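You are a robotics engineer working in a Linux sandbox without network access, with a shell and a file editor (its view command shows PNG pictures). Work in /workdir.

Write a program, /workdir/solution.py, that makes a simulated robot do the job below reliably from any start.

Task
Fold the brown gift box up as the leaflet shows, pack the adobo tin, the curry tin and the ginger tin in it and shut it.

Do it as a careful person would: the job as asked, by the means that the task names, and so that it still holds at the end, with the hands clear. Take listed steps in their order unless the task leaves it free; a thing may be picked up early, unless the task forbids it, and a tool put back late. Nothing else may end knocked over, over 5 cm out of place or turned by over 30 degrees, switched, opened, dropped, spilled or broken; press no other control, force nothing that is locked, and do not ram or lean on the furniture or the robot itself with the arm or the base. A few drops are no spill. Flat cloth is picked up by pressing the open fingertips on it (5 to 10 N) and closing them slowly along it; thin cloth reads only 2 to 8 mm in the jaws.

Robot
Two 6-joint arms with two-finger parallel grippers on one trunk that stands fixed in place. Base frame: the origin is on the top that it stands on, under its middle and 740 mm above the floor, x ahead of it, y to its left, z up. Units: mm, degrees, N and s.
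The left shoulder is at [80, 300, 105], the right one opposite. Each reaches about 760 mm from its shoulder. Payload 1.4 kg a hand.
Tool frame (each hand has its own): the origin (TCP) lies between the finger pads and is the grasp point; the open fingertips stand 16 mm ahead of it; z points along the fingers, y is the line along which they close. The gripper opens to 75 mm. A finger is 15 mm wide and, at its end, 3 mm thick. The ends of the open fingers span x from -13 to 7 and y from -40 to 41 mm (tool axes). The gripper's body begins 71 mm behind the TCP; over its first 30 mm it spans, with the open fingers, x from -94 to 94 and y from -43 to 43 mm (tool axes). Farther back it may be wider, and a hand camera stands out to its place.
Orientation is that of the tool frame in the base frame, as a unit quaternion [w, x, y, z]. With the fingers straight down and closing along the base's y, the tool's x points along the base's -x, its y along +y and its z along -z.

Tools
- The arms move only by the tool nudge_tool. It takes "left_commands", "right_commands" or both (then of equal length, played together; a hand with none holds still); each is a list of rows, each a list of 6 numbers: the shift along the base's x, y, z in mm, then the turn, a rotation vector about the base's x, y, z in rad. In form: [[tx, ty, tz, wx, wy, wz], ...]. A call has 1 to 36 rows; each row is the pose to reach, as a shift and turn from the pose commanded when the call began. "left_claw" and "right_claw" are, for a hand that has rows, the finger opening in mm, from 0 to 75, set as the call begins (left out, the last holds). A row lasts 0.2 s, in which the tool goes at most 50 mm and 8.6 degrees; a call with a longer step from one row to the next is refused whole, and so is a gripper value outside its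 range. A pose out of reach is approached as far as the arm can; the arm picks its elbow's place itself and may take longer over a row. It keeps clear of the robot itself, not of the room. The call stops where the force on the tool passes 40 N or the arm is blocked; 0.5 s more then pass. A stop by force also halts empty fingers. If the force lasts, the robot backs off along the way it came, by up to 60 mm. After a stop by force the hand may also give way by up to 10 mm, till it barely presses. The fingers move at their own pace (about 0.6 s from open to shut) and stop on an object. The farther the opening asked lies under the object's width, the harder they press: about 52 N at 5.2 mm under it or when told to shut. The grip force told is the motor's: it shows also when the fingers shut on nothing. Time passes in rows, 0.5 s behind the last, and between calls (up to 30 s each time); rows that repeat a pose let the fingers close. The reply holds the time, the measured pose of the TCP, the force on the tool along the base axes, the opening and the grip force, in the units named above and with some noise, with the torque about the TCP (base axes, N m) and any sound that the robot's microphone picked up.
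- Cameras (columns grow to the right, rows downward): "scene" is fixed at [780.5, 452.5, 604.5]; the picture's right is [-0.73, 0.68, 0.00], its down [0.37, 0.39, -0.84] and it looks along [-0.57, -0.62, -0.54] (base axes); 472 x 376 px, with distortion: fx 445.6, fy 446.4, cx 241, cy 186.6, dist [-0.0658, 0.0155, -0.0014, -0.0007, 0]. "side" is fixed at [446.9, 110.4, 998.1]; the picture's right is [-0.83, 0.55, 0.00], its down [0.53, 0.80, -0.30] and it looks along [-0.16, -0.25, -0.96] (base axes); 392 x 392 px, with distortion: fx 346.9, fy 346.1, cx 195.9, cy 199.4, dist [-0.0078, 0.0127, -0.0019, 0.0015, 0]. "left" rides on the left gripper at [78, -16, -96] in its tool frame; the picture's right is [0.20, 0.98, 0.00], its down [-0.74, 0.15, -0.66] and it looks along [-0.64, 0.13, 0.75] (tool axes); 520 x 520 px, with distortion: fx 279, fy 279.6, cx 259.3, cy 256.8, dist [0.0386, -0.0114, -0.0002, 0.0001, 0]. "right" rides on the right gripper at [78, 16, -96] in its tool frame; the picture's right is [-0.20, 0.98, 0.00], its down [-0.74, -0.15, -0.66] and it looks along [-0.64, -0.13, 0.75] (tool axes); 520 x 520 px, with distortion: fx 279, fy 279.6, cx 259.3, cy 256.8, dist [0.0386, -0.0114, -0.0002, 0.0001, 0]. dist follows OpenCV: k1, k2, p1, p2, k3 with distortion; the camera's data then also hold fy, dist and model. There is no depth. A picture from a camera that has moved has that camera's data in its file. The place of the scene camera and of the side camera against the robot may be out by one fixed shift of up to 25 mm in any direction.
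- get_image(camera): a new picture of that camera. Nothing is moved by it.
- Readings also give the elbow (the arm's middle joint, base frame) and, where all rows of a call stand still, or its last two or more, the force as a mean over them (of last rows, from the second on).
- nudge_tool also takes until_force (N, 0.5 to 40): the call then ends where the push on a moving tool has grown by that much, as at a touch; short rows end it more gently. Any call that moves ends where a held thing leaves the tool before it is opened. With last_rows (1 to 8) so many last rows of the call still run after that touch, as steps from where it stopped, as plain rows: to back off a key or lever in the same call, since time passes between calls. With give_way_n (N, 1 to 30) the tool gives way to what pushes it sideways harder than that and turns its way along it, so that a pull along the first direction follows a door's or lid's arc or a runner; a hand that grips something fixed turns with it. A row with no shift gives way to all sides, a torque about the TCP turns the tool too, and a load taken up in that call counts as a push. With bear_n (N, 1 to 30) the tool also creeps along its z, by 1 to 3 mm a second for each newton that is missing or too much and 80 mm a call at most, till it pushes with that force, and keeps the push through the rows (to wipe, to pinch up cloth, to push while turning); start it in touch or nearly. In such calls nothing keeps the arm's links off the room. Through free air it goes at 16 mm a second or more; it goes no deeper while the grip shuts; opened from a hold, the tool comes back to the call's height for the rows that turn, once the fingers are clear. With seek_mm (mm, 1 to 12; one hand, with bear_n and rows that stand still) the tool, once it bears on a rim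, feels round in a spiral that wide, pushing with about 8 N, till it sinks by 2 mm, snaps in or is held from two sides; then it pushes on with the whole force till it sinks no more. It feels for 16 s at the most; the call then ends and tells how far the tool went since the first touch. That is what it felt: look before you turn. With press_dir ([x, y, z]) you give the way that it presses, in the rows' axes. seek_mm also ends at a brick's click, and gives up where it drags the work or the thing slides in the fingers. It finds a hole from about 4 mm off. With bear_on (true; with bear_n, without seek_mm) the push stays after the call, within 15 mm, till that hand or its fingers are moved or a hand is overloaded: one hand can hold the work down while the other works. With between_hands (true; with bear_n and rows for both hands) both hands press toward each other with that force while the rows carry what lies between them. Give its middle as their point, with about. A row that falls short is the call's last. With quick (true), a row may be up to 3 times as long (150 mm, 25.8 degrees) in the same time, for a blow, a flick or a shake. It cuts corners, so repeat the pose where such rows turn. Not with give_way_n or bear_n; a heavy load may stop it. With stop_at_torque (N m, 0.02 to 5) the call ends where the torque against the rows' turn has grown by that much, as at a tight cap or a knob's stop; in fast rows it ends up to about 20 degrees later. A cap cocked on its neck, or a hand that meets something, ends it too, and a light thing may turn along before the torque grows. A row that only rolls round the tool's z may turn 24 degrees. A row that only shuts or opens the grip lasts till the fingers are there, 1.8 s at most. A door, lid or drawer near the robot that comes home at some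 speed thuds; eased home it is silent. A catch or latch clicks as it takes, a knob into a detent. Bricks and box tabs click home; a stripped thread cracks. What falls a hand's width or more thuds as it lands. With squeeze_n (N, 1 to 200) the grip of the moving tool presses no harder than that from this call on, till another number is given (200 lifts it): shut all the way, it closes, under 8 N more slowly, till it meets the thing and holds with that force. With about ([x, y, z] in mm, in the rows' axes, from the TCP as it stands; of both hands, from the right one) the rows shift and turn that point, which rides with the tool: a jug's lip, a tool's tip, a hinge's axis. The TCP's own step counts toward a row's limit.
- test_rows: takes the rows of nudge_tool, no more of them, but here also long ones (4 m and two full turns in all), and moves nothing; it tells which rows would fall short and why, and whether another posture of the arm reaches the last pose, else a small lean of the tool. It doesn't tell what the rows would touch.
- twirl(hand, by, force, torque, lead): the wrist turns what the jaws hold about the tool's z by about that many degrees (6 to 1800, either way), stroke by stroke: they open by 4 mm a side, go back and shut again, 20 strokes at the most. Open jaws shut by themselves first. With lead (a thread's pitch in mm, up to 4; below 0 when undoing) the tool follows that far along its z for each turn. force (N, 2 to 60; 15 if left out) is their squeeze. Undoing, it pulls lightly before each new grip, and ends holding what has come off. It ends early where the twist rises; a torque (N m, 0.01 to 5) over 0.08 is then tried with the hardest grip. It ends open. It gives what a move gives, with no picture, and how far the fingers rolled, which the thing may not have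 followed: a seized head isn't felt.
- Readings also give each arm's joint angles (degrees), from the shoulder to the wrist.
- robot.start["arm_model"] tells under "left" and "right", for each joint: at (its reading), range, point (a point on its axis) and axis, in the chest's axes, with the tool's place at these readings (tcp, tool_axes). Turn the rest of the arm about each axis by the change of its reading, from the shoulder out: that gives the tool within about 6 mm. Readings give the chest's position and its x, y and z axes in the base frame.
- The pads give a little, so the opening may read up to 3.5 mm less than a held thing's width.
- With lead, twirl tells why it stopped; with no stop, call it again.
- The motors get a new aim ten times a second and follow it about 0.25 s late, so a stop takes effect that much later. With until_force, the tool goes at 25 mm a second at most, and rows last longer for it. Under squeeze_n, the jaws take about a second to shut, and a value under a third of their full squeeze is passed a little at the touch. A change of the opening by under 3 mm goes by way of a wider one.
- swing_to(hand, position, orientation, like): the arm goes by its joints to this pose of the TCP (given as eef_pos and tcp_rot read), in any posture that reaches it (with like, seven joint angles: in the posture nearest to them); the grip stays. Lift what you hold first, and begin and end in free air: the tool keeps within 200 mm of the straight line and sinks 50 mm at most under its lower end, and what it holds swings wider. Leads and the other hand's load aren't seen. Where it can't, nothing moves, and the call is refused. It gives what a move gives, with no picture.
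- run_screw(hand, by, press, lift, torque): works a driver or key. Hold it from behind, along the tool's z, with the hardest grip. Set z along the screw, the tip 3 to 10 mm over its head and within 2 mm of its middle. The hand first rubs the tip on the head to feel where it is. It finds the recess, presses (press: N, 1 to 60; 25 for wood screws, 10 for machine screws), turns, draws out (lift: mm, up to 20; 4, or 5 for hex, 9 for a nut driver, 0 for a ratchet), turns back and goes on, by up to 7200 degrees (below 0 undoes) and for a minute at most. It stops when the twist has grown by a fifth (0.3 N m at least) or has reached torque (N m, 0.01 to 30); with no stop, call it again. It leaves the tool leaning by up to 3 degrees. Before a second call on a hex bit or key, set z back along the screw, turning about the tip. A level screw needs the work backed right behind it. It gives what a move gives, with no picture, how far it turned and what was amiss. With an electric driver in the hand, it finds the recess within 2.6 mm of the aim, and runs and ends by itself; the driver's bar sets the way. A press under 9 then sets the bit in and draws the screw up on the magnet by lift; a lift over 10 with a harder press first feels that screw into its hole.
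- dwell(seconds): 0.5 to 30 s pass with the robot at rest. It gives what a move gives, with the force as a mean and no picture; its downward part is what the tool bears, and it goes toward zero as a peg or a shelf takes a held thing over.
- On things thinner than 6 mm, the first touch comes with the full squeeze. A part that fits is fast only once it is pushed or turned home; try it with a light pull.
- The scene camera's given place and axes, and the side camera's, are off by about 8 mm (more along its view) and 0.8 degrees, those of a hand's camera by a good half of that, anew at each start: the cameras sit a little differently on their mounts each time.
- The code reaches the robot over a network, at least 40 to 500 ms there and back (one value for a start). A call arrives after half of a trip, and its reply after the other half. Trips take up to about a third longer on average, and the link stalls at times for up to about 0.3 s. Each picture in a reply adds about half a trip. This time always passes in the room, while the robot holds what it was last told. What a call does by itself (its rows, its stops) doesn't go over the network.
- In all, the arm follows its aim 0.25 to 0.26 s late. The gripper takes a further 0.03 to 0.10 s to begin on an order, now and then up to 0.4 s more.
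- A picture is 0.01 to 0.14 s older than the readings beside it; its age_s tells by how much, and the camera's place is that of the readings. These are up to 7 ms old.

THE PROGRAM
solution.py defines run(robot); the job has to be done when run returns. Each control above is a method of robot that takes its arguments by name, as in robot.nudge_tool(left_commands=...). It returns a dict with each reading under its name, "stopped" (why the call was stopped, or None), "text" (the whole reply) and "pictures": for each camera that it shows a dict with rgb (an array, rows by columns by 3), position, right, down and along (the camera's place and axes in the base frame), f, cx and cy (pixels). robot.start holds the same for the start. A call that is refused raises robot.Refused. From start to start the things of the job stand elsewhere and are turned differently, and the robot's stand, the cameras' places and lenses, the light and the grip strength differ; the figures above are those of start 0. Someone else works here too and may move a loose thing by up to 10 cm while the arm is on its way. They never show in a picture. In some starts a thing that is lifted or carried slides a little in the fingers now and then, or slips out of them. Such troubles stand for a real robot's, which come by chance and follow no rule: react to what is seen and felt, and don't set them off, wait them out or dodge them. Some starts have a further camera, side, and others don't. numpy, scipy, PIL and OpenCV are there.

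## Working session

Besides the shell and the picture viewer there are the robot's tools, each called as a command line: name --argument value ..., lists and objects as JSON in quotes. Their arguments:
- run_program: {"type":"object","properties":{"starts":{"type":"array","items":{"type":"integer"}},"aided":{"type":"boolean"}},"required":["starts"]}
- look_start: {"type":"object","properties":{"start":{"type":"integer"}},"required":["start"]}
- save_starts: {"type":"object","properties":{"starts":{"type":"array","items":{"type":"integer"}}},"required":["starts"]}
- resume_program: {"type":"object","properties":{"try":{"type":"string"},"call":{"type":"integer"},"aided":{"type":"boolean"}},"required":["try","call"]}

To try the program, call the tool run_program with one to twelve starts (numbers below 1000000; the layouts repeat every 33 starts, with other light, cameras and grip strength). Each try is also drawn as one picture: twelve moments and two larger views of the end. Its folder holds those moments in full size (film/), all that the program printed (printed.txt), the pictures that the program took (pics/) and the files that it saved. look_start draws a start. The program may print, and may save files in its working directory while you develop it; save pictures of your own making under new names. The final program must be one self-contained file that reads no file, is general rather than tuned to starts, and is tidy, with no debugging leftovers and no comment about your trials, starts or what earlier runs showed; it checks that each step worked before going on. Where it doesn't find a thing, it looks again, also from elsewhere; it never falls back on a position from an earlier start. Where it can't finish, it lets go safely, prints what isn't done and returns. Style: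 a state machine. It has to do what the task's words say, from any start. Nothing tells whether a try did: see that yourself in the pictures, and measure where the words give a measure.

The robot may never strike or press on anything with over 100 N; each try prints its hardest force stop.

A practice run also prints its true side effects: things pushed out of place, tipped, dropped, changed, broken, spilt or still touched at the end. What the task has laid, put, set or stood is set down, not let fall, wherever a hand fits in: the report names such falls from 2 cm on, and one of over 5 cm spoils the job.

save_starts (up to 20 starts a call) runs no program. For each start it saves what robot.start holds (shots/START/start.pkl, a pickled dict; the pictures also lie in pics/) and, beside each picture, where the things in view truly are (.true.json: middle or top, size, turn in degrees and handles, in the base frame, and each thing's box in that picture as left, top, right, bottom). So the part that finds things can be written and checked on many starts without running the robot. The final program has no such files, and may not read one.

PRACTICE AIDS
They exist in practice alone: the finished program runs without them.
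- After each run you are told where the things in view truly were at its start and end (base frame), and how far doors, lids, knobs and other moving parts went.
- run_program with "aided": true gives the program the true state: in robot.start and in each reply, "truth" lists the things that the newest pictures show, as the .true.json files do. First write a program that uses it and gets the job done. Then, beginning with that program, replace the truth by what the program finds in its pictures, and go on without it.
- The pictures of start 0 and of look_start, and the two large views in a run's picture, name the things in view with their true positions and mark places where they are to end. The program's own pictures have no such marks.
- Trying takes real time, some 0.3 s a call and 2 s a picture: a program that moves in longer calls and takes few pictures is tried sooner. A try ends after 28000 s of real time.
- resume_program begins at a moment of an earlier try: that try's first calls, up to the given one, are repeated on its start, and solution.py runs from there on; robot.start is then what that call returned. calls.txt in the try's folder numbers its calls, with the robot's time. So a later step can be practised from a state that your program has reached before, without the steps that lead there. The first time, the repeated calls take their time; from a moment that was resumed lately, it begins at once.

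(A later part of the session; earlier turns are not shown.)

```bash
cd /workdir; cat dev/p3.py
```

```text
cosd = lambda a: math.cos(math.radians(a))


sind = lambda a: math.sin(math.radians(a))


def at(p, R, F=(0, 0, 0), tip=TIP, M=(0, 0, 0)):
    F = np.array(F, float)
    return p - R @ tip, R, np.r_[F, np.cross(R @ (np.array(tip) - TIP), F) / 1000 + M]


def S(x, tag, h, cams=("side",)): x.pic(*cams); x.show(tag, h)


def drag(x, h, loc, to, yaw, N=5, mu=0.7):
    c, B = x.box(); f, u = B[:, 0], B[:, 1]
    R = tool_axes(-UP, -u); p = x.P(*loc, 4)
    turn = rot(UP, yaw - x.truth["brown gift box"]["yaw"]); p2 = np.r_[to, 0] + turn @ (p - c); d = unit(p2 - p)
    x.fly(h, at(p + UP * 40, R)[:2], claw=75); x.go(h, at(p + UP * 8, R)); x.go(h, at(p, R, -UP * N), mm=6); S(x, "pressed", h)
    x.go(h, at(p + 10 * d, R, (d * mu - UP) * N), at(p2, turn @ R, (d * mu - UP) * N), mm=15); S(x, "dragged", h)
    x.go(h, at(p2, turn @ R), at(p2 + UP * 40, turn @ R)); S(x, "up", h)


def span(x, h, U, t0, t1, a=6, sq=8, N=12, side=-1, pics=(), gap=66, release=True):
    c, B = x.box(); f, u = B[:, 0], B[:, 1]
    def T(t, z, n, gap=75):
        R = tool_axes(-UP * cosd(t) + f * sind(t), side * u)
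        s = -np.sign(R[:, 1] @ f)
        return at(c + B @ [64 - a, U, z], R, -UP * n, (0, s * (gap / 2), 16))
    x.fly(h, T(5, 65, 0)[:2], claw=75); x.go(h, T(0, 14, 0)); x.go(h, T(t0, 5, 0), T(t0, 4, N), mm=5)
    S(x, "press", h, ("side",) + pics)
    x.go(h, T(t0, 4, N, gap), claw=0, squeeze_n=sq, hold=1)
    x.go(h, T((t0 + t1) / 2, 4, N, gap), deg=7, hold=1); S(x, "half", h, ("side",) + pics)
    x.go(h, T(t1, 4, N, gap), deg=7); S(x, "tilted", h, ("side",) + pics)
    if release:
        x.go(h, T(t1, 4, N, 75), claw=75)
        x.go(h, T(t1, 4, 0), T(10, 70, 0), deg=7); S(x, "off", h)


def frame(cx, cy, yaw):
    f = np.array([sind(yaw), -cosd(yaw), 0]); return np.array([cx, cy, 0.]), np.column_stack([f, np.cross(UP, f), UP])


def wallpose(c, B, U, sk, side, th=0, w=90, lift=0, F=(0, 0, 0), where=None, r=34):
    d = B @ [cosd(w), 0, sind(w)]
    p = c + B @ [-64 + 128 * cosd(th), U, 2 + 128 * sind(th) + lift] + r * d
    F = B @ np.array(F, float)
    M = np.zeros(3) if where is None else np.cross(c + B @ where - p, F) / 1000
    return at(p, tool_axes(-d * cosd(sk) + B[:, 1] * sind(sk), side * B[:, 1]), F, M=M)


def regrip(x, h, U, sk, side, r=34, fly=False):
    c, B = x.box(); a = x.truth["front wall"]["now"]; out = B[:, 0] * max(0, 64 * cosd(a) - 25)
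    p, R, _ = wallpose(c, B, U, sk, side, r=r); low = UP * 64 * (sind(a) - 1)
    if fly: x.fly(h, (p + out - R[:, 2] * 55, R), claw=75)
    else: x.go(h, (p + out - R[:, 2] * 55, R), claw=75)
    x.go(h, (p + out + low, R), mm=12)
    x.go(h, wallpose(c, B, U, sk, side, r=r, F=(0, 0, -3)), claw=0, squeeze_n=200, mm=6, hold=4)


def stand(x, h, c, B, U, sk, side, wait=30):
    def T(th, w, Mf, back=False):
        Mb = 5 * min(th, max(27, .47 * th)) if not back else 5 * max(0, th - 82)
        s = 55; N = max(Mb / s, 1 if back else 3)
        if th == 0: return wallpose(c, B, U, sk, side, th, w, F=(0, 0, -4), where=(64 - Mf / 4, U, 0))
        k = np.clip((128 * cosd(th) + s - Mf / N) / max(1, 128 * sind(th)), -0.5, 0.6)
        s = Mf / N + k * 128 * sind(th) - 128 * cosd(th)
        return wallpose(c, B, U, sk, side, th, w, F=(-k * N, 0, -N), where=(-64 - s, U, 0))
    for part in (((0, 120, 270), (0, 145, 340)), ((15, 160, 340), (30, 172, 330), (45, 175, 270)), ((60, 175, 200), (75, 175, 120)), ((90, 170, 20), (110, 160, -120)), ((130, 152, -135), (145, 150, -140))):
        x.go(h, *[T(*p) for p in part], mm=15); S(x, str(part[-1]), h, ("side", "scene"))
    x.dwell(wait); S(x, "held", h)
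    x.go(h, *[T(th, w, 0, True) for th, w in ((130, 150), (110, 150), (90, 140), (60, 125), (30, 105), (10, 95))], wallpose(c, B, U, sk, side), mm=15); S(x, "down", h, ("side", "scene"))


def earpose(c, B, sg, e, sk, w=0, r=38, a=30, lift=0, F=(0, 0, 0), M=(0, 0, 0), shift=0):
    f, u = B[:, 0], B[:, 1]; W = rot(u, -w); o = sg * u
    d = W @ (o * cosd(e) + UP * sind(e)); al = W @ f
    p = c + 64 * f + 2 * UP + al * a + o * (100 + shift) + d * r + UP * lift
    R = tool_axes(-d * cosd(sk) + al * sind(sk), -al)
    return at(p, R, B @ np.array(F, float), (0, 0, 0), B @ np.array(M, float))


def lean_pose(p, direction, degrees, xdir): 
    return tool_axes(-UP * cosd(degrees) + unit(direction) * sind(degrees), xdir)


def lidpose(c, B, sg, phi, lam=0, U=85, d=62, dip=0, sk=0, F=(0, 0, 0), M=(0, 0, 0), dn=0, tip=TIP):
    f, u = B[:, 0], B[:, 1]; way = lambda a: -f * cosd(a) + UP * sind(a)
    d2, n = way(phi + lam), way(phi + lam + 90)
    p = c - 64 * f + 2 * UP + 65 * way(phi) + d * d2 + sg * U * u + dn * n
    z = (-sg * u * cosd(sk) - d2 * sind(sk)) * cosd(dip) - n * sind(dip)
    return at(p, tool_axes(z, -d2), B @ np.array(F, float), tip, B @ np.array(M, float))


def seat(x, h, down=8):
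    p, R = x.aim(h); x.go(h, (p - UP * 8, R, -UP * 16))
    p = np.r_[p[:2], x.pose(h)[0][2] + 2]; x.go(h, (p, R, -UP * down), hold=1)


def poke(c, B, sg, fu, z, a, b=0, chi=90, F=(0, 0, 0), tip=TIP):
    f, o = B[:, 0], sg * B[:, 1]; tan = lambda v: math.tan(math.radians(v))
    zt = unit(-UP - o * tan(a) - f * tan(b)); y = np.cross(-UP, f * cosd(chi) + o * sind(chi))
    return at(c + f * fu[0] + o * fu[1] + UP * z, tool_axes(zt, np.cross(y, zt)), f * F[0] + o * F[1] + UP * F[2], tip)


def earpt(end, e, r=42, off=6):
    return (end * (64 - r * sind(e) + off * cosd(e)), 100 + r * cosd(e) + off * sind(e))


def ears(x, h, sg, gap=66, a=38, bb=0):
    c, B = x.box(); K = lambda *a, **k: poke(c, B, sg, *a, **k)
    x.fly(h, K((-110, 195), 70, 57, bb, 0)[:2], claw=0)
    x.go(h, K((-112, 170), 40, 57, bb, 0), K((-105, 138), 35, 57, bb, 0))
    x.go(h, *[K(np.add(earpt(-1, e, r, 4), (-6, 0)), 35, 57, max(b, bb), -b / 1.6, F=(cosd(e), -1.3 * sind(e), 0)) for e, r, b in ((0, 38, 0), (30, 42, 5), (60, 44, 15), (85, 44, 26), (115, 42, 38))], mm=12, hold=12); S(x, "back ear", h, ("side", h))
    x.go(h, K((-10, 160), 50, 50, 10, 0)); x.fly(h, K((30, 150), 95, a, 0)[:2])
    x.go(h, K((95, 142), 90, a, 0), K((95, 138), 28, a, 0), *[K(earpt(1, e, 42, 4), 28, a, 0, F=(-cosd(e), -sind(e), 0)) for e in (0, 30, 60, 100)], mm=15, hold=10); S(x, "front ear", h, ("side", h))
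    x.go(h, K((10, 155), 28, a)); x.go(h, K((-4, 155), 25, 38), claw=gap); S(x, "pre ram", h, ("side", h))
    x.go(h, K((-4, 125), 25, 38), K((-4, 100), 25, 38, F=(0, -3.5, 0)), K((-4, 75), 25, 38, F=(0, -3, 0)), mm=12); S(x, "ram", h, ("side", h))
    x.go(h, K((-6, 55), 25, 35, F=(0, -1.5, 0)), claw=75, mm=8, hold=4); S(x, "spread", h, ("side", "scene", h))
    x.dwell(25)
    x.go(h, K((0, 100), 25, 38), K((0, 160), 35, 38), claw=30); S(x, "out", h, ("side", "scene"))


def holdwall(x, g, U, sk, side, to, down=12):
    c, B = x.box(); p, R, _ = wallpose(c, B, U, sk, side)
    x.fly(g, (p - R[:, 2] * 80 + B[:, 0] * 15, R), claw=75)
    regrip(x, g, U, sk, side); x.go(g, wallpose(*frame(*to), U, sk, side), mm=15); x.expect(*to)
    seat(x, g, down); S(x, "hold", g, ("side", "scene"))


def tilted(c, B, sg, pose, deg):
    T = rot(B[:, 0], sg * deg); o = c - sg * 103 * B[:, 1]
    return o + T @ (pose[0] - o), T @ pose[1]


def chain_in(x, h, g, sg, down=12, b=15):
    c, B = x.box(); K = lambda *a, **k: poke(c, B, sg, *a, chi=0, **k); held = x.aim(g)
    x.fly(h, K((0, 265), 50, 45, b)[:2], claw=0)
    x.go(g, tilted(c, B, sg, held, 9)); S(x, "tilt", g, ("side", "scene"))
    x.go(h, K((0, 265), 12, 48, b), K((0, 215), 12, 50, b), mm=15); S(x, "under", h, ("side", "scene", h))
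    x.both(*[[K((0, 205), 45, 50, b)], [held, (*held, -UP * down)]][::1 if h == "left" else -1], mm=10); S(x, "up", h)
    x.go(h, *[K((0, u), z, a, 20, F=F) for u, z, a, F in ((175, 75, 48, (0, -.7, .7)), (145, 85, 42, (0, -1.2, .5)), (115, 95, 35, (0, -1.7, 0)))], mm=12); S(x, "raised", h, ("side", "scene", h))


def roll(x, h, sg, f0=0, b=28, r=45, a0=6):
    c, B = x.box(); K = lambda *a, **k: poke(c, B, sg, *a, chi=0, **k)
    s = -np.sign(K((0, 0), 0, 0)[1][:, 1] @ B[:, 1]) * sg
    def A(psi, a, g, F=2.5, r=r): return K((f0, 100 - r * sind(psi)), 67 + r * cosd(psi), a, b, F=(0, -F * cosd(psi), -F * sind(psi)), tip=(0, s * g / 2, 16))
    x.go(h, A(-8, 35, 60, 1.5), claw=60, mm=10)
    x.go(h, A(30, 28, 60), A(60, 18, 60), A(90, a0 + 4, 60, 2.5), mm=10); S(x, "90", h, ("side", h))
    x.go(h, A(120, a0, 50, 2.5), mm=10, claw=50, hold=0)
    x.go(h, K((f0, 90), 30, a0, b, F=(0, 0, -1)), mm=10, claw=34); S(x, "145", h, ("side", h))
    x.go(h, K((f0, 99), 26, 0, b), mm=10, claw=0, squeeze_n=200, hold=6); S(x, "shut", h, ("side", h))
    x.go(h, K((f0, 100), 34, 0, b), claw=20); x.go(h, K((f0, 100), 34, 0, b), claw=0, squeeze_n=6, hold=8)
    x.go(h, K((f0, 100), 26, 0, b, F=(0, 0, -13)), mm=4, hold=3); S(x, "drag", h)
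    x.relax(h); x.claw(h, 30, squeeze_n=200)


def tap(x, h, sg):
    c, B = x.box(); K = lambda *a, **k: poke(c, B, sg, *a, chi=0, **k)
    x.fly(h, K((-110, 170), 50, 60, 0)[:2], claw=0)
    x.go(h, K((-110, 90), 48, 60, 0), K((-75, 90), 48, 60, 0), K((-68, 90), 48, 60, 0, F=(3, 0, 0)), mm=12); S(x, "tap", h)
    x.go(h, K((-95, 90), 48, 60, 0), K((-100, 170), 50, 60, 0), mm=12); S(x, "tapped", h)


def sidegrip(c, B, sg, f=17, b=25, z=25, F=(0, 0, 0)): return poke(c, B, sg, (f, 100), z, 0, b, 0, F=F)


def click(x, h, sg, b=20):
    c, B = x.box(); K = lambda *a, **k: poke(c, B, sg, *a, chi=0, **k)
    x.go(h, K((15, 100), 90, 15, b + 5)); x.go(h, K((5, 82), 80, 45, b), claw=0)
    x.go(h, K((0, 82), 55, 45, b), K((0, 82), 50, 45, b, F=(0, 0, -13)), mm=6, hold=3); S(x, "click", h)
    x.go(h, K((0, 82), 55, 45, b), K((10, 120), 120, 40, b))


def lidgrip(x, g, sg, sk=20, d=70):
    c, B = x.box(); L = lambda **k: lidpose(c, B, sg, 86, d=d, sk=sk, **k)
    p, R, _ = L(U=82); x.fly(g, (p - R[:, 2] * 110, R), claw=60); x.go(g, (p, R)); x.go(g, (p, R), claw=0, squeeze_n=200, hold=4); S(x, "lidgrip", g)


def flap(x, h, sg, a=35, b=60, u=30):
    c, B = x.box(); o = np.array([-64 - 65 * cosd(86), 67]) + [2, 125]
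    def K(phi, r, F, tip=TIP):
        q = o + r * np.array([sind(phi), cosd(phi)]) + 3 * np.array([-cosd(phi), sind(phi)])
        return poke(c, B, sg, (q[0], u), q[1], a, b, 0, F=(F[0], 0, F[1]), tip=tip)
    E = lambda phi, F, s=18, dz=0: K(phi, 57 + dz, F, (9, 0, 16 - s))
    N = lambda phi, F: K(phi, 42, (F * cosd(phi), -F * sind(phi)))
    x.fly(h, E(-8, (0, 0), 25, 45)[:2], claw=0); x.go(h, E(-8, (0, 0), 25, 8), E(-4, (0, -2), 25), E(15, (0.5, -5), 22), mm=8); S(x, "edge", h, ("side", "scene", h))
    x.go(h, E(35, (0, -5), 20), E(55, (0, -4), 18), mm=8); S(x, "flap55", h, ("side", "scene", h))
    x.go(h, N(70, 3), N(90, 3), mm=8); S(x, "flap90", h, ("side", "scene", h))
    x.go(h, N(115, 3.5), N(140, 4), N(160, 4.5), N(178, 6), mm=10); S(x, "flap180", h, ("side", "scene", h))
    x.dwell(25); x.go(h, N(150, 2), N(120, 1), N(95, 0), K(75, 75, (0, 0))); S(x, "flap off", h)


def tin(x, h, name, fu, sg, t):
    c, B = x.box(); tip = (0, 0, 8); P = np.array(x.truth[name]["centre"]); P[2] += 2
    put = lambda z, a=t, F=(0, 0, 0), df=0, du=0: poke(c, B, sg, (fu[0] + df, fu[1] + du + max(0, z - 30) * (40 - fu[1]) / 160), z, a, 0, 90, F=F, tip=tip)
    R0 = put(0)[1]; best = []
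    for a in range(0, 360, 15):
        R = rot(UP, a) @ R0; room = min(x.arm[h].solve(P + UP * dz - R @ tip, R)[1] for dz in (0, 60))
        room = min([room] + [(np.hypot(*(P - R[:, 2] * d - o)[:2]) - 130) / 2 for d in (90, 190) for o in (FOOT[h], 0)]); best.append((room, a))
    R = rot(UP, max(best)[1]) @ R0
    x.fly(h, at(P + UP * 70, R, tip=tip)[:2], claw=75); x.go(h, at(P, R, tip=tip), mm=15); x.go(h, at(P, R, tip=tip), claw=0, squeeze_n=30, hold=6)
    x.go(h, at(P + UP * 70, R, tip=tip)); gate = put(105, t + 15, df=45 - fu[0], du=170 - fu[1])
    x.fly(h, gate[:2]); x.go(h, put(100, t + 12, df=15 - fu[0]), put(55, t + 3), put(25), put(14, F=(0, 0, -2)), mm=12); S(x, name, h); x.relax(h); x.claw(h, 60); x.go(h, put(55, t + 3), put(100, t + 12, df=15 - fu[0]), gate)
    x.pic("side"); c, B = x.box(); print(B.T @ (np.array(x.truth[name]["centre"]) - c), x.truth[name]["tilt"])


def sidehold(x, g, sg, to=None, down=12, f=38, b=42, z=42):
    c, B = x.box(); p, R, _ = sidegrip(c, B, sg, f, b, z)
    x.fly(g, (p - R[:, 2] * 70 + sg * B[:, 1] * 60 + B[:, 0] * 30, R), claw=45); x.go(g, (p - R[:, 2] * 70, R), (p, R)); x.go(g, (p, R), claw=0, squeeze_n=200, hold=4)
    if to: x.go(g, sidegrip(*frame(*to), sg, f, b, z + 2), mm=15); x.expect(*to)
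    seat(x, g, down); S(x, "hold", g)


def leave(x, g, d=70):
    x.relax(g); x.claw(g, 35); p, R = x.aim(g); x.go(g, (p - R[:, 2] * d, R))


def park(x, h): x.fly(h, (np.array([300, 450 if h == "left" else -450, 130]), tool_axes(-UP, [-.8, -.5 if h == "left" else .5, 0])))


def flappose(c, B, sg, phi, flip, sk=0, lean=-5, r=40, U=70, F=(0, 0, 0), M=(0, 0, 0), roll=0):
    f, u = B[:, 0], B[:, 1]; way = lambda a: f * sind(a) + UP * cosd(a)
    d = way(phi + lean); p = c - 69.7 * f + 67 * UP + 125.3 * way(lean) + r * d + sg * U * u
    d = way(phi + lean + roll)
    return at(p, tool_axes(-sg * u * cosd(sk) - d * sind(sk), flip * d), B @ np.array(F, float), TIP, B @ np.array(M, float))


def gflap(x, h, sg, p1=108, back=58, sk=8):
    c, B = x.box(); P = lambda *a, **k: flappose(c, B, sg, *a, flip=-1, sk=sk, r=36, **{"U": 64, **k})
    def T(phi, M): return P(phi, lean=-4, F=(-M / 150, 0, -M / 35), M=(0, M / 1000, 0))
    x.fly(h, P(0, U=150)[:2], claw=50); x.go(h, P(0)); x.go(h, P(0), claw=0, squeeze_n=200, hold=4); S(x, "flap grip", h)
    x.go(h, *[T(p, 4.4 * min(p, max(27, .33 * p))) for p in np.arange(p1, 0, -15)[::-1]]); S(x, "flap bent", h, ("side", "scene", h))
    x.go(h, *[T(p, 3 * max(0, p - back)) for p in np.linspace(p1, back, 5)[1:]]); x.go(h, P(back), claw=50); x.go(h, P(back, U=150)); S(x, "flap off", h)


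def lidway(B, a): return B[:, 0] * sind(a) + UP * cosd(a)


def wingpose(c, B, sg, e, lam, el, flip=1, s=80, d=30, back=0, F=(0, 0, 0), M=(0, 0, 0), hinge=-69.):
    o = sg * B[:, 1]; al, n = lidway(B, lam), lidway(B, lam + 90); w = o * cosd(e) + n * sind(e)
    z = -w * cosd(el) - al * sind(el); xx = flip * (w * sind(el) - al * cosd(el))
    return at(c + hinge * B[:, 0] + 67 * UP + 92 * o + al * s + w * d - z * back, tool_axes(z, xx), B @ np.array(F, float), TIP, M)


def tuckpose(c, B, sg, phi, lam, flip, sk=25, r=28, U=62, back=0, F=(0, 0, 0), M=(0, 0, 0), hinge=-66.):
    o = sg * B[:, 1]; d = lidway(B, lam + phi); z = -o * cosd(sk) + d * sind(sk)
    return at(c + hinge * B[:, 0] + 67 * UP + 125.3 * lidway(B, lam) + r * d + U * o - z * back, tool_axes(z, flip * d), B @ np.array(F, float), TIP, M)


def wings(x, elL=42, elR=52, lam=40, to=None, e1=98):
    c, B = x.box(); EL = {"left": elL, "right": elR}; SG = {"left": -1, "right": 1}; y0 = x.truth["brown gift box"]["yaw"] % 360
    st = lambda t: frame(*(np.array([c[0], c[1], y0]) * (1 - t) + np.array(to) * t))
    def W(h, e, l, t=0, **k): return wingpose(*st(t), SG[h], e, l, EL[h], **{"d": 39, "s": 68, **k})
    def two(f, ts, **k): return x.both([f("left", t) for t in ts], [f("right", t) for t in ts], mm=40, deg=8, **k)
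    def pre(h, d, s, off):
        R = W(h, 28, -5)[1]; p, R0, _ = W(h, 0, -5, d=d, s=s); return at(p + R0 @ TIP + B[:, 0] * off, R)
    for h in HANDS: x.fly(h, pre(h, 90, 80, 14)[:2], claw=70)
    two(lambda h, t: pre(h, 90 - 54 * t, 80 - 12 * t, 14 - 4 * t), np.linspace(0, 1, 5)[1:]); S(x, "at wings", "left", ("side", "scene", "left", "right"))
    two(lambda h, t: W(h, 25, -5), [0, 0, 0, 0], claws={"left": 0, "right": 0}, squeeze_n=200); S(x, "gripped", "left", ("side", "scene"))
    two(lambda h, t: W(h, 25 + (e1 - 25) * t, -5, t * .7), np.linspace(0, 1, 16)[1:]); S(x, "folded", "left", ("side", "scene", "left", "right"))
    two(lambda h, t: W(h, e1, -5 + (lam + 5) * t, .7 + .3 * t, hinge=-69 + 3 * min(1, t * 2), F=(0, 0, -2.5)), np.linspace(0, 1, 13)[1:]); x.expect(*to); S(x, "lid down", "left", ("side", "scene", "left", "right"))


def lidangle(x): return x.truth["lid"]["now"] + x.truth["back wall"]["now"] - 90


def press(x, h, sg):
    c, B = x.box(); K = lambda *a, **k: poke(c, B, sg, *a, **k)
    x.by(h, UP * 80); x.fly(h, K((30, 20), 150, 40, 15)[:2], claw=0); x.go(h, K((35, 10), 110, 35, 15), K((40, 10), 69, 35, 15, F=(0, 0, -4)), K((40, 10), 66, 35, 15, F=(0, 0, -12)), mm=8); S(x, "pressed", h, ("side", "scene", h))
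    x.go(h, K((40, 10), 72, 35, 15), K((40, 30), 150, 40, 15)); S(x, "shut", h, ("side", "scene", h))


def lidtip(c, B, sg, lam, a=40, b=10, chi=90, s=90, U=45, off=0, F=0):
    p = -66 * np.array([1, 0]) + s * np.array([sind(lam), cosd(lam)]) + (2.5 + off) * np.array([-cosd(lam), sind(lam)])
    return poke(c, B, sg, (p[0], U), 67 + p[1], a, b, chi, F=(0, 0, -F))


def unwing(x, h, sg, out=45):
    c, B = x.box(); x.relax(h); x.claw(h, 16); p, R = x.aim(h)
    x.go(h, (p - R[:, 2] * 35, R), (p - R[:, 2] * 35 + sg * B[:, 1] * out + UP * 10, R))


def presslid(x, g, sg, wait=0):
    c, B = x.box(); L = lambda l, s=108, **k: lidtip(c, B, sg, l, 40, 22, s=s, U=35, **k)
    x.go(g, L(80, F=2), L(90, F=3), L(91, F=8), mm=8); S(x, "pressed", g, ("side", "scene"))
    if wait: x.dwell(wait)
    x.go(g, L(88, off=0), L(70, off=15), L(66, off=30)); S(x, "lid free", g, ("side", "scene"))


def roofpose(c, B, lam, phi, r=38, t=None, U=0, a=0, flip=1, lift=0, F=(0, 0, 0), gap=None):
    t = 90 + lam + phi / 2 if t is None else t; g = 2 * r * cosd(phi / 2) + 3 if gap is None else gap
    z = lidway(B, t) * cosd(a) - B[:, 1] * sind(a); R = tool_axes(z, flip * B[:, 1]); s = np.sign(R[:, 1] @ lidway(B, t - 90))
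    p = c - 66 * B[:, 0] + 67 * UP + 125.3 * lidway(B, lam) + r * lidway(B, lam + phi) + 2 * lidway(B, lam + phi - 90) + U * B[:, 1] - z * lift
    return at(p, R, B @ np.array(F, float), (0, s * g / 2, 16))


def roof(x, h, g, U=20, a=22):
    x.go(g, (*x.aim(g), -UP * 5)); unwing(x, h, 1); S(x, "N off", h); c, B = x.box()
    Q = lambda l, p, **k: roofpose(c, B, l, p, **{"t": max(182, 90 + l + p / 2), "U": U, "a": a, **k})
    x.go(h, poke(c, B, 1, (30, 140), 165, 15, 45, 20), Q(40, 58, gap=66, lift=25, U=120, a=30), claw=66); x.go(h, Q(40, 58, gap=66, lift=22)); x.go(h, Q(40, 62, gap=66, F=(0, 0, -1)), mm=8); S(x, "on roof", h, ("side", "scene", h))
    unwing(x, g, -1); S(x, "F off", g); c, B = x.box()
    x.go(h, Q(45, 70, gap=66, F=(0, 0, -2)), Q(50, 76, gap=66, F=(0, 0, -2)), mm=8); S(x, "50/76", h, ("side", "scene", h, g))
    for l, p in ((54, 88), (57, 100), (59, 112)):
        x.go(h, Q(l, p, F=(0, 0, -1.5)), claw=2 * 38 * cosd(p / 2), mm=8, hold=1); S(x, f"{l}/{p}", h, ("side", "scene", h, g))
    x.go(h, *[Q(l, 112, F=(0, 0, -1.5), t=205) for l in (64, 69)], mm=6); S(x, "in", h, ("side", "scene", h, g))
    x.go(h, Q(69, 100, t=200, gap=56, r=32), claw=56, mm=6); S(x, "open", h, ("side", "scene", h, g))
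    x.go(h, Q(69, 100, t=200, gap=56, r=32, lift=50)); S(x, "up", h, ("side", "scene", h, g)); c, B = x.box()
    x.go(h, lidtip(c, B, 1, 66, 40, 22, s=108, U=35, off=25), claw=0); x.go(h, lidtip(c, B, 1, 70, 40, 22, s=108, U=35)); presslid(x, h, 1)


def wingcrease(x, el=26, e1=86, back=52, to=None):
    c, B = x.box(); SG = {"left": -1, "right": 1}; y0 = x.truth["brown gift box"]["yaw"] % 360
    st = lambda t: frame(*(np.array([c[0], c[1], y0]) * (1 - t) + np.array(to) * t))
    def W(h, e, t=0, **k): return wingpose(*st(t), SG[h], e, -5, el, **{"d": 37, "s": 82, **k})
    def two(f, ts, **k): return x.both([f("left", t) for t in ts], [f("right", t) for t in ts], mm=40, deg=8, **k)
    def pre(h, d, off):
        R = W(h, 28)[1]; p, R0, _ = W(h, 0, d=d); return at(p + R0 @ TIP + B[:, 0] * off, R)
    for h in HANDS: x.fly(h, pre(h, 90, 14)[:2], claw=70)
    two(lambda h, t: pre(h, 90 - 56 * t, 14 - 4 * t), np.linspace(0, 1, 5)[1:]); S(x, "at wings", "left")
    two(lambda h, t: W(h, 25), [0, 0, 0, 0], claws={"left": 0, "right": 0}, squeeze_n=200); S(x, "gripped", "left")
    two(lambda h, t: W(h, 25 + (e1 - 25) * t, t), np.linspace(0, 1, 16)[1:]); x.expect(*to); S(x, "folded", "left", ("side", "scene"))
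    two(lambda h, t: W(h, e1 + (back - e1) * t, 1), np.linspace(0, 1, 8)[1:])
    two(lambda h, t: W(h, back, 1), [0, 0], claws={"left": 22, "right": 22})
    two(lambda h, t: W(h, back, 1, back=55 * t), [.5, 1]); S(x, "wings off", "left")


def wingtip(c, B, sg, e, lam, s=86, d=40, off=0, Fn=0, down=0, a=44, b=15):
    o = sg * B[:, 1]; al, n = lidway(B, lam), lidway(B, lam + 90); w = o * cosd(e) + n * sind(e); m = o * sind(e) - n * cosd(e)
    p = B.T @ (-68 * B[:, 0] + 67 * UP + 92 * o + al * s + w * d + m * (4 + off)); F = B.T @ (-m * Fn - UP * down)
    return poke(c, B, sg, (p[0], sg * p[1]), p[2], a, b, 0, F=(F[0], sg * F[1], F[2]))


def squeeze(x, e1=108, lam=60):
    c, B = x.box(); SG = {"left": -1, "right": 1}
    def two(f, ts, **k): return x.both([wingtip(c, B, -1, **f(t)) for t in ts], [wingtip(c, B, 1, **f(t)) for t in ts], mm=12, deg=8, **k)
    Fn = lambda e: 3 * min(e - 48, .5 * e) / 40 * 0.9
    x.both([wingtip(c, B, -1, 48, -5, d=85, off=15, s=95)], [wingtip(c, B, 1, 48, -5, d=85, off=15, s=95)], claws={"left": 0, "right": 0})
    two(lambda t: dict(e=48, lam=-5, off=15, d=t), [60, 40])
    two(lambda e: dict(e=e, lam=-5, Fn=Fn(e), down=Fn(e) * .3), np.linspace(48, e1, 7)); S(x, "squeezed", "left", ("side", "scene"))
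    two(lambda l: dict(e=e1, lam=l, Fn=Fn(e1), down=1.8), np.linspace(-5, 35, 6)[1:]); S(x, "35", "left", ("side", "scene"))
    two(lambda l: dict(e=100, lam=l, Fn=Fn(100), down=1.8), np.linspace(35, lam, 4)[1:]); S(x, "lowered", "left", ("side", "scene"))
    two(lambda t: dict(e=90, lam=lam, off=t), [0, 30]); S(x, "released", "left", ("side", "scene"))


def wingcrease(x, el=24, e1=110, back=60, to=None):
    c, B = x.box(); SG = {"left": -1, "right": 1}; y0 = x.truth["brown gift box"]["yaw"] % 360
    def W(h, k, **kw): return wingpose(*frame(*k[2:]), SG[h], k[int(h == "right")], -5, np.interp(k[int(h == "right")], [25, 80], [38, el]), **{"d": 37, "s": 84, **kw})
    def two(f, ts, **k): return x.both([f("left", t) for t in ts], [f("right", t) for t in ts], mm=40, deg=8, **k)
    here = [c[0], c[1], y0]
    def pre(h, d, off):
        R = W(h, [28, 28] + here)[1]; p, R0, _ = W(h, [0, 0] + here, d=d); return at(p + R0 @ TIP + B[:, 0] * off, R)
    for h in HANDS: x.fly(h, pre(h, 90, 14)[:2], claw=70)
    two(lambda h, t: pre(h, 90 - 56 * t, 14 - 4 * t), np.linspace(0, 1, 5)[1:]); S(x, "at wings", "left")
    keys = np.array([[25, 25] + here, [e1, 66, to[0], to[1], to[2] - 10], [70, e1, to[0], to[1], to[2] + 10], [back, back, *to]], float)
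    two(W, keys[[0, 0, 0, 0]], claws={"left": 0, "right": 0}, squeeze_n=200)
    for a, b in zip(keys, keys[1:]):
        two(W, np.linspace(a, b, 12)[1:], hold=6); x.expect(*b[2:]); S(x, "folded", "left")
    two(W, keys[[3, 3]], claws={"left": 22, "right": 22})
    two(lambda h, t: W(h, keys[3], back=55 * t), [.5, 1]); S(x, "wings off", "left")


def wingtip(c, B, sg, e, lam, s=86, d=40, off=0, Fl=0, down=0, a=44, b=15):
    o = sg * B[:, 1]; al, n = lidway(B, lam), lidway(B, lam + 90); w = o * cosd(e) + n * sind(e)
    p = B.T @ (-68 * B[:, 0] + 67 * UP + 92 * o + al * s + w * d + o * (4 + off))
    return poke(c, B, sg, (p[0], sg * p[1]), p[2], a, b, 0, F=(0, -Fl, -down))


def squeeze(x, e0=58, e1=108, lam=60):
    c, B = x.box()
    def two(f, ts, **k): return x.both([wingtip(c, B, -1, **f(t)) for t in ts], [wingtip(c, B, 1, **f(t)) for t in ts], mm=12, deg=8, **k)
    Fl = lambda e: 3 * (e - e0) / 40
    two(lambda t: dict(e=e0, lam=-5, off=40, d=50, s=95), [0], claws={"left": 0, "right": 0})
    two(lambda t: dict(e=e0, lam=-5, off=t), [20, 8])
    two(lambda e: dict(e=e, lam=-5, Fl=Fl(e), down=Fl(e) * .2), np.linspace(e0, e1, 7)); S(x, "squeezed", "left", ("side", "scene"))
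    two(lambda l: dict(e=e1, lam=l, Fl=Fl(e1), down=1.8), np.linspace(-5, 35, 6)[1:]); S(x, "35", "left", ("side", "scene"))
    two(lambda l: dict(e=102, lam=l, Fl=Fl(102), down=1.8), np.linspace(35, lam, 4)[1:]); S(x, "lowered", "left", ("side", "scene"))
    two(lambda t: dict(e=90, lam=lam, off=t), [0, 30]); S(x, "released", "left", ("side", "scene"))


def walltop(x, g, sg, f=-35, down=9):
    c, B = x.box(); K = lambda u, z, F=0: poke(c, B, sg, (f, u), z, 25, 15, 0, F=(0, 0, -F))
    x.go(g, K(125, 120), K(110, 76), claw=0); x.go(g, K(96, 73), mm=6); x.go(g, K(97, 68, 2), K(97, 68, down), mm=6); S(x, "holder", g)


def tuck(x, h, g, sg, lam0=70, p0=17, sk=12, r=40):
    walltop(x, g, -sg); c, B = x.box(); o = sg * B[:, 1]
    def T(phi, lam, P=0, M=0, out=0, **k):
        p, R, F = tuckpose(c, B, sg, phi, lam, 1, sk, **{"r": r, "U": 76, "F": (-P * cosd(lam), 0, P * sind(lam)), "M": B[:, 1] * M, **k})
        return p + out * lidway(B, lam + phi - 90), R, F
    R = T(p0, lam0)[1]; tip = T(0, lam0); tip = tip[0] + tip[1] @ TIP
    x.go(h, poke(c, B, sg, (70, 160), 120, 55, 55, -40), at(tip + o * 55, R), claw=50); x.go(h, at(tip, R)); S(x, "at flap", h)
    tip = T(p0, lam0 - 3); tip = tip[0] + tip[1] @ TIP
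    x.go(h, at(tip, R), claw=0, squeeze_n=200, mm=6, hold=4); S(x, "flap grip", h)
    x.go(h, T(28, 60, 1.4, .12), T(40, 55, 1.4, .13)); S(x, "lifted", h)
    x.go(h, *[T(p, 55, 1.4, .13 + (p - 50) * .0013) for p in np.linspace(50, 108, 7)]); S(x, "flap bent", h, ("side", "scene", h))
    if x.truth["brown gift box"]["tilt"] > 8: raise Unreachable("tipped")
    x.go(h, *[T(p, l, .3, .19) for p, l in ((106, 60), (105, 64), (103, 67), (101, 69))], mm=8); S(x, "flap in", h, ("side", "scene", h))
    x.go(h, T(94, 69, out=7), claw=20); x.go(h, T(94, 68, out=7, back=60), mm=10); S(x, "flap free", h, ("side", "scene", h))
    x.relax(g); x.by(g, UP * 70 - o * 15); S(x, "unheld", g); c, B = x.box()
    x.go(g, lidtip(c, B, -sg, 68, 40, 22, s=108, U=35, off=20), lidtip(c, B, -sg, 72, 40, 22, s=108, U=35)); presslid(x, g, -sg)


def crease(x, h, g, sg, lam0=70, p0=14, sk=6, r=39, low=36):
    walltop(x, g, -sg); c, B = x.box(); o = sg * B[:, 1]
    def T(phi, lam, P=0, M=0, out=0, **k):
        p, R, F = tuckpose(c, B, sg, phi, lam, 1, sk, **{"r": r, "U": 73, "F": (-P * cosd(lam), 0, P * sind(lam)), "M": B[:, 1] * M, **k})
        return p + out * lidway(B, lam + phi - 90), R, F
    R = T(p0, lam0)[1]; tip = T(0, lam0); tip = tip[0] + tip[1] @ TIP
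    x.go(h, poke(c, B, sg, (70, 160), 130, 55, 55, -40), at(tip + o * 55 + UP * 8, R), claw=40); x.go(h, at(tip + UP * 5, R)); S(x, "at flap", h)
    tip = T(p0, lam0 - 3); tip = tip[0] + tip[1] @ TIP
    x.go(h, at(tip, R), claw=0, squeeze_n=200, mm=6, hold=4); S(x, "flap grip", h)
    x.go(h, T(28, 58, 1.4, .12), T(50, low, 2, .13)); S(x, "lifted", h)
    x.go(h, *[T(p, low, 2, .13 + (p - 50) * .0015) for p in np.linspace(50, 106, 7)], hold=10); S(x, "flap bent", h, ("side", "scene", h))
    if x.truth["brown gift box"]["tilt"] > 8: raise Unreachable("tipped")
    x.go(h, T(85, low, 1, .1), T(60, low + 4), mm=8)
    x.go(h, T(60, low + 4), claw=24); x.go(h, T(60, low + 4, back=60), mm=12); S(x, "flap free", h)
    x.relax(g); x.by(g, UP * 70 - o * 15); S(x, "unheld", g)


def roof(x, h, sg, U=15, a=15, r=40):
    c, B = x.box(); l0, p0 = lidangle(x), x.truth["tuck flap"]["now"]; g0 = min(74, 2 * r * cosd(p0 / 2) + 2)
    Q = lambda l, p, **k: roofpose(c, B, l, p, **{"r": r, "t": max(190, 90 + l + p / 2), "U": sg * U, "a": sg * a, **k})
    x.go(h, Q(l0, p0, gap=g0, lift=30, U=sg * 110, a=sg * 20, t=198), claw=g0); x.go(h, Q(l0, p0, gap=g0, lift=25)); x.go(h, Q(l0 + 3, p0 + 6, gap=g0, F=(0, 0, -1)), mm=8); S(x, "on roof", h, ("side", "scene", h))
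    for l, p in ((l0 + 7, 80), (max(52, l0 + 8), 95), (max(55, l0 + 9), 112)):
        x.go(h, Q(l, p, F=(0, 0, -1)), claw=2 * r * cosd(p / 2), mm=8, hold=1); S(x, f"{l}/{p}", h, ("side", "scene", h))
    x.go(h, *[Q(l, 112, F=(0, 0, -1.5), t=205) for l in (64, 69)], mm=6); S(x, "in", h, ("side", "scene", h))
    x.go(h, Q(69, 100, t=200, gap=58, r=34), claw=58, mm=6); S(x, "open", h, ("side", "scene", h))
    x.go(h, Q(69, 100, t=200, gap=58, r=34, lift=50)); S(x, "up", h); c, B = x.box()
    x.go(h, lidtip(c, B, sg, 66, 40, 22, s=108, U=35, off=25), claw=0); x.go(h, lidtip(c, B, sg, 70, 40, 22, s=108, U=35)); presslid(x, h, sg)
```

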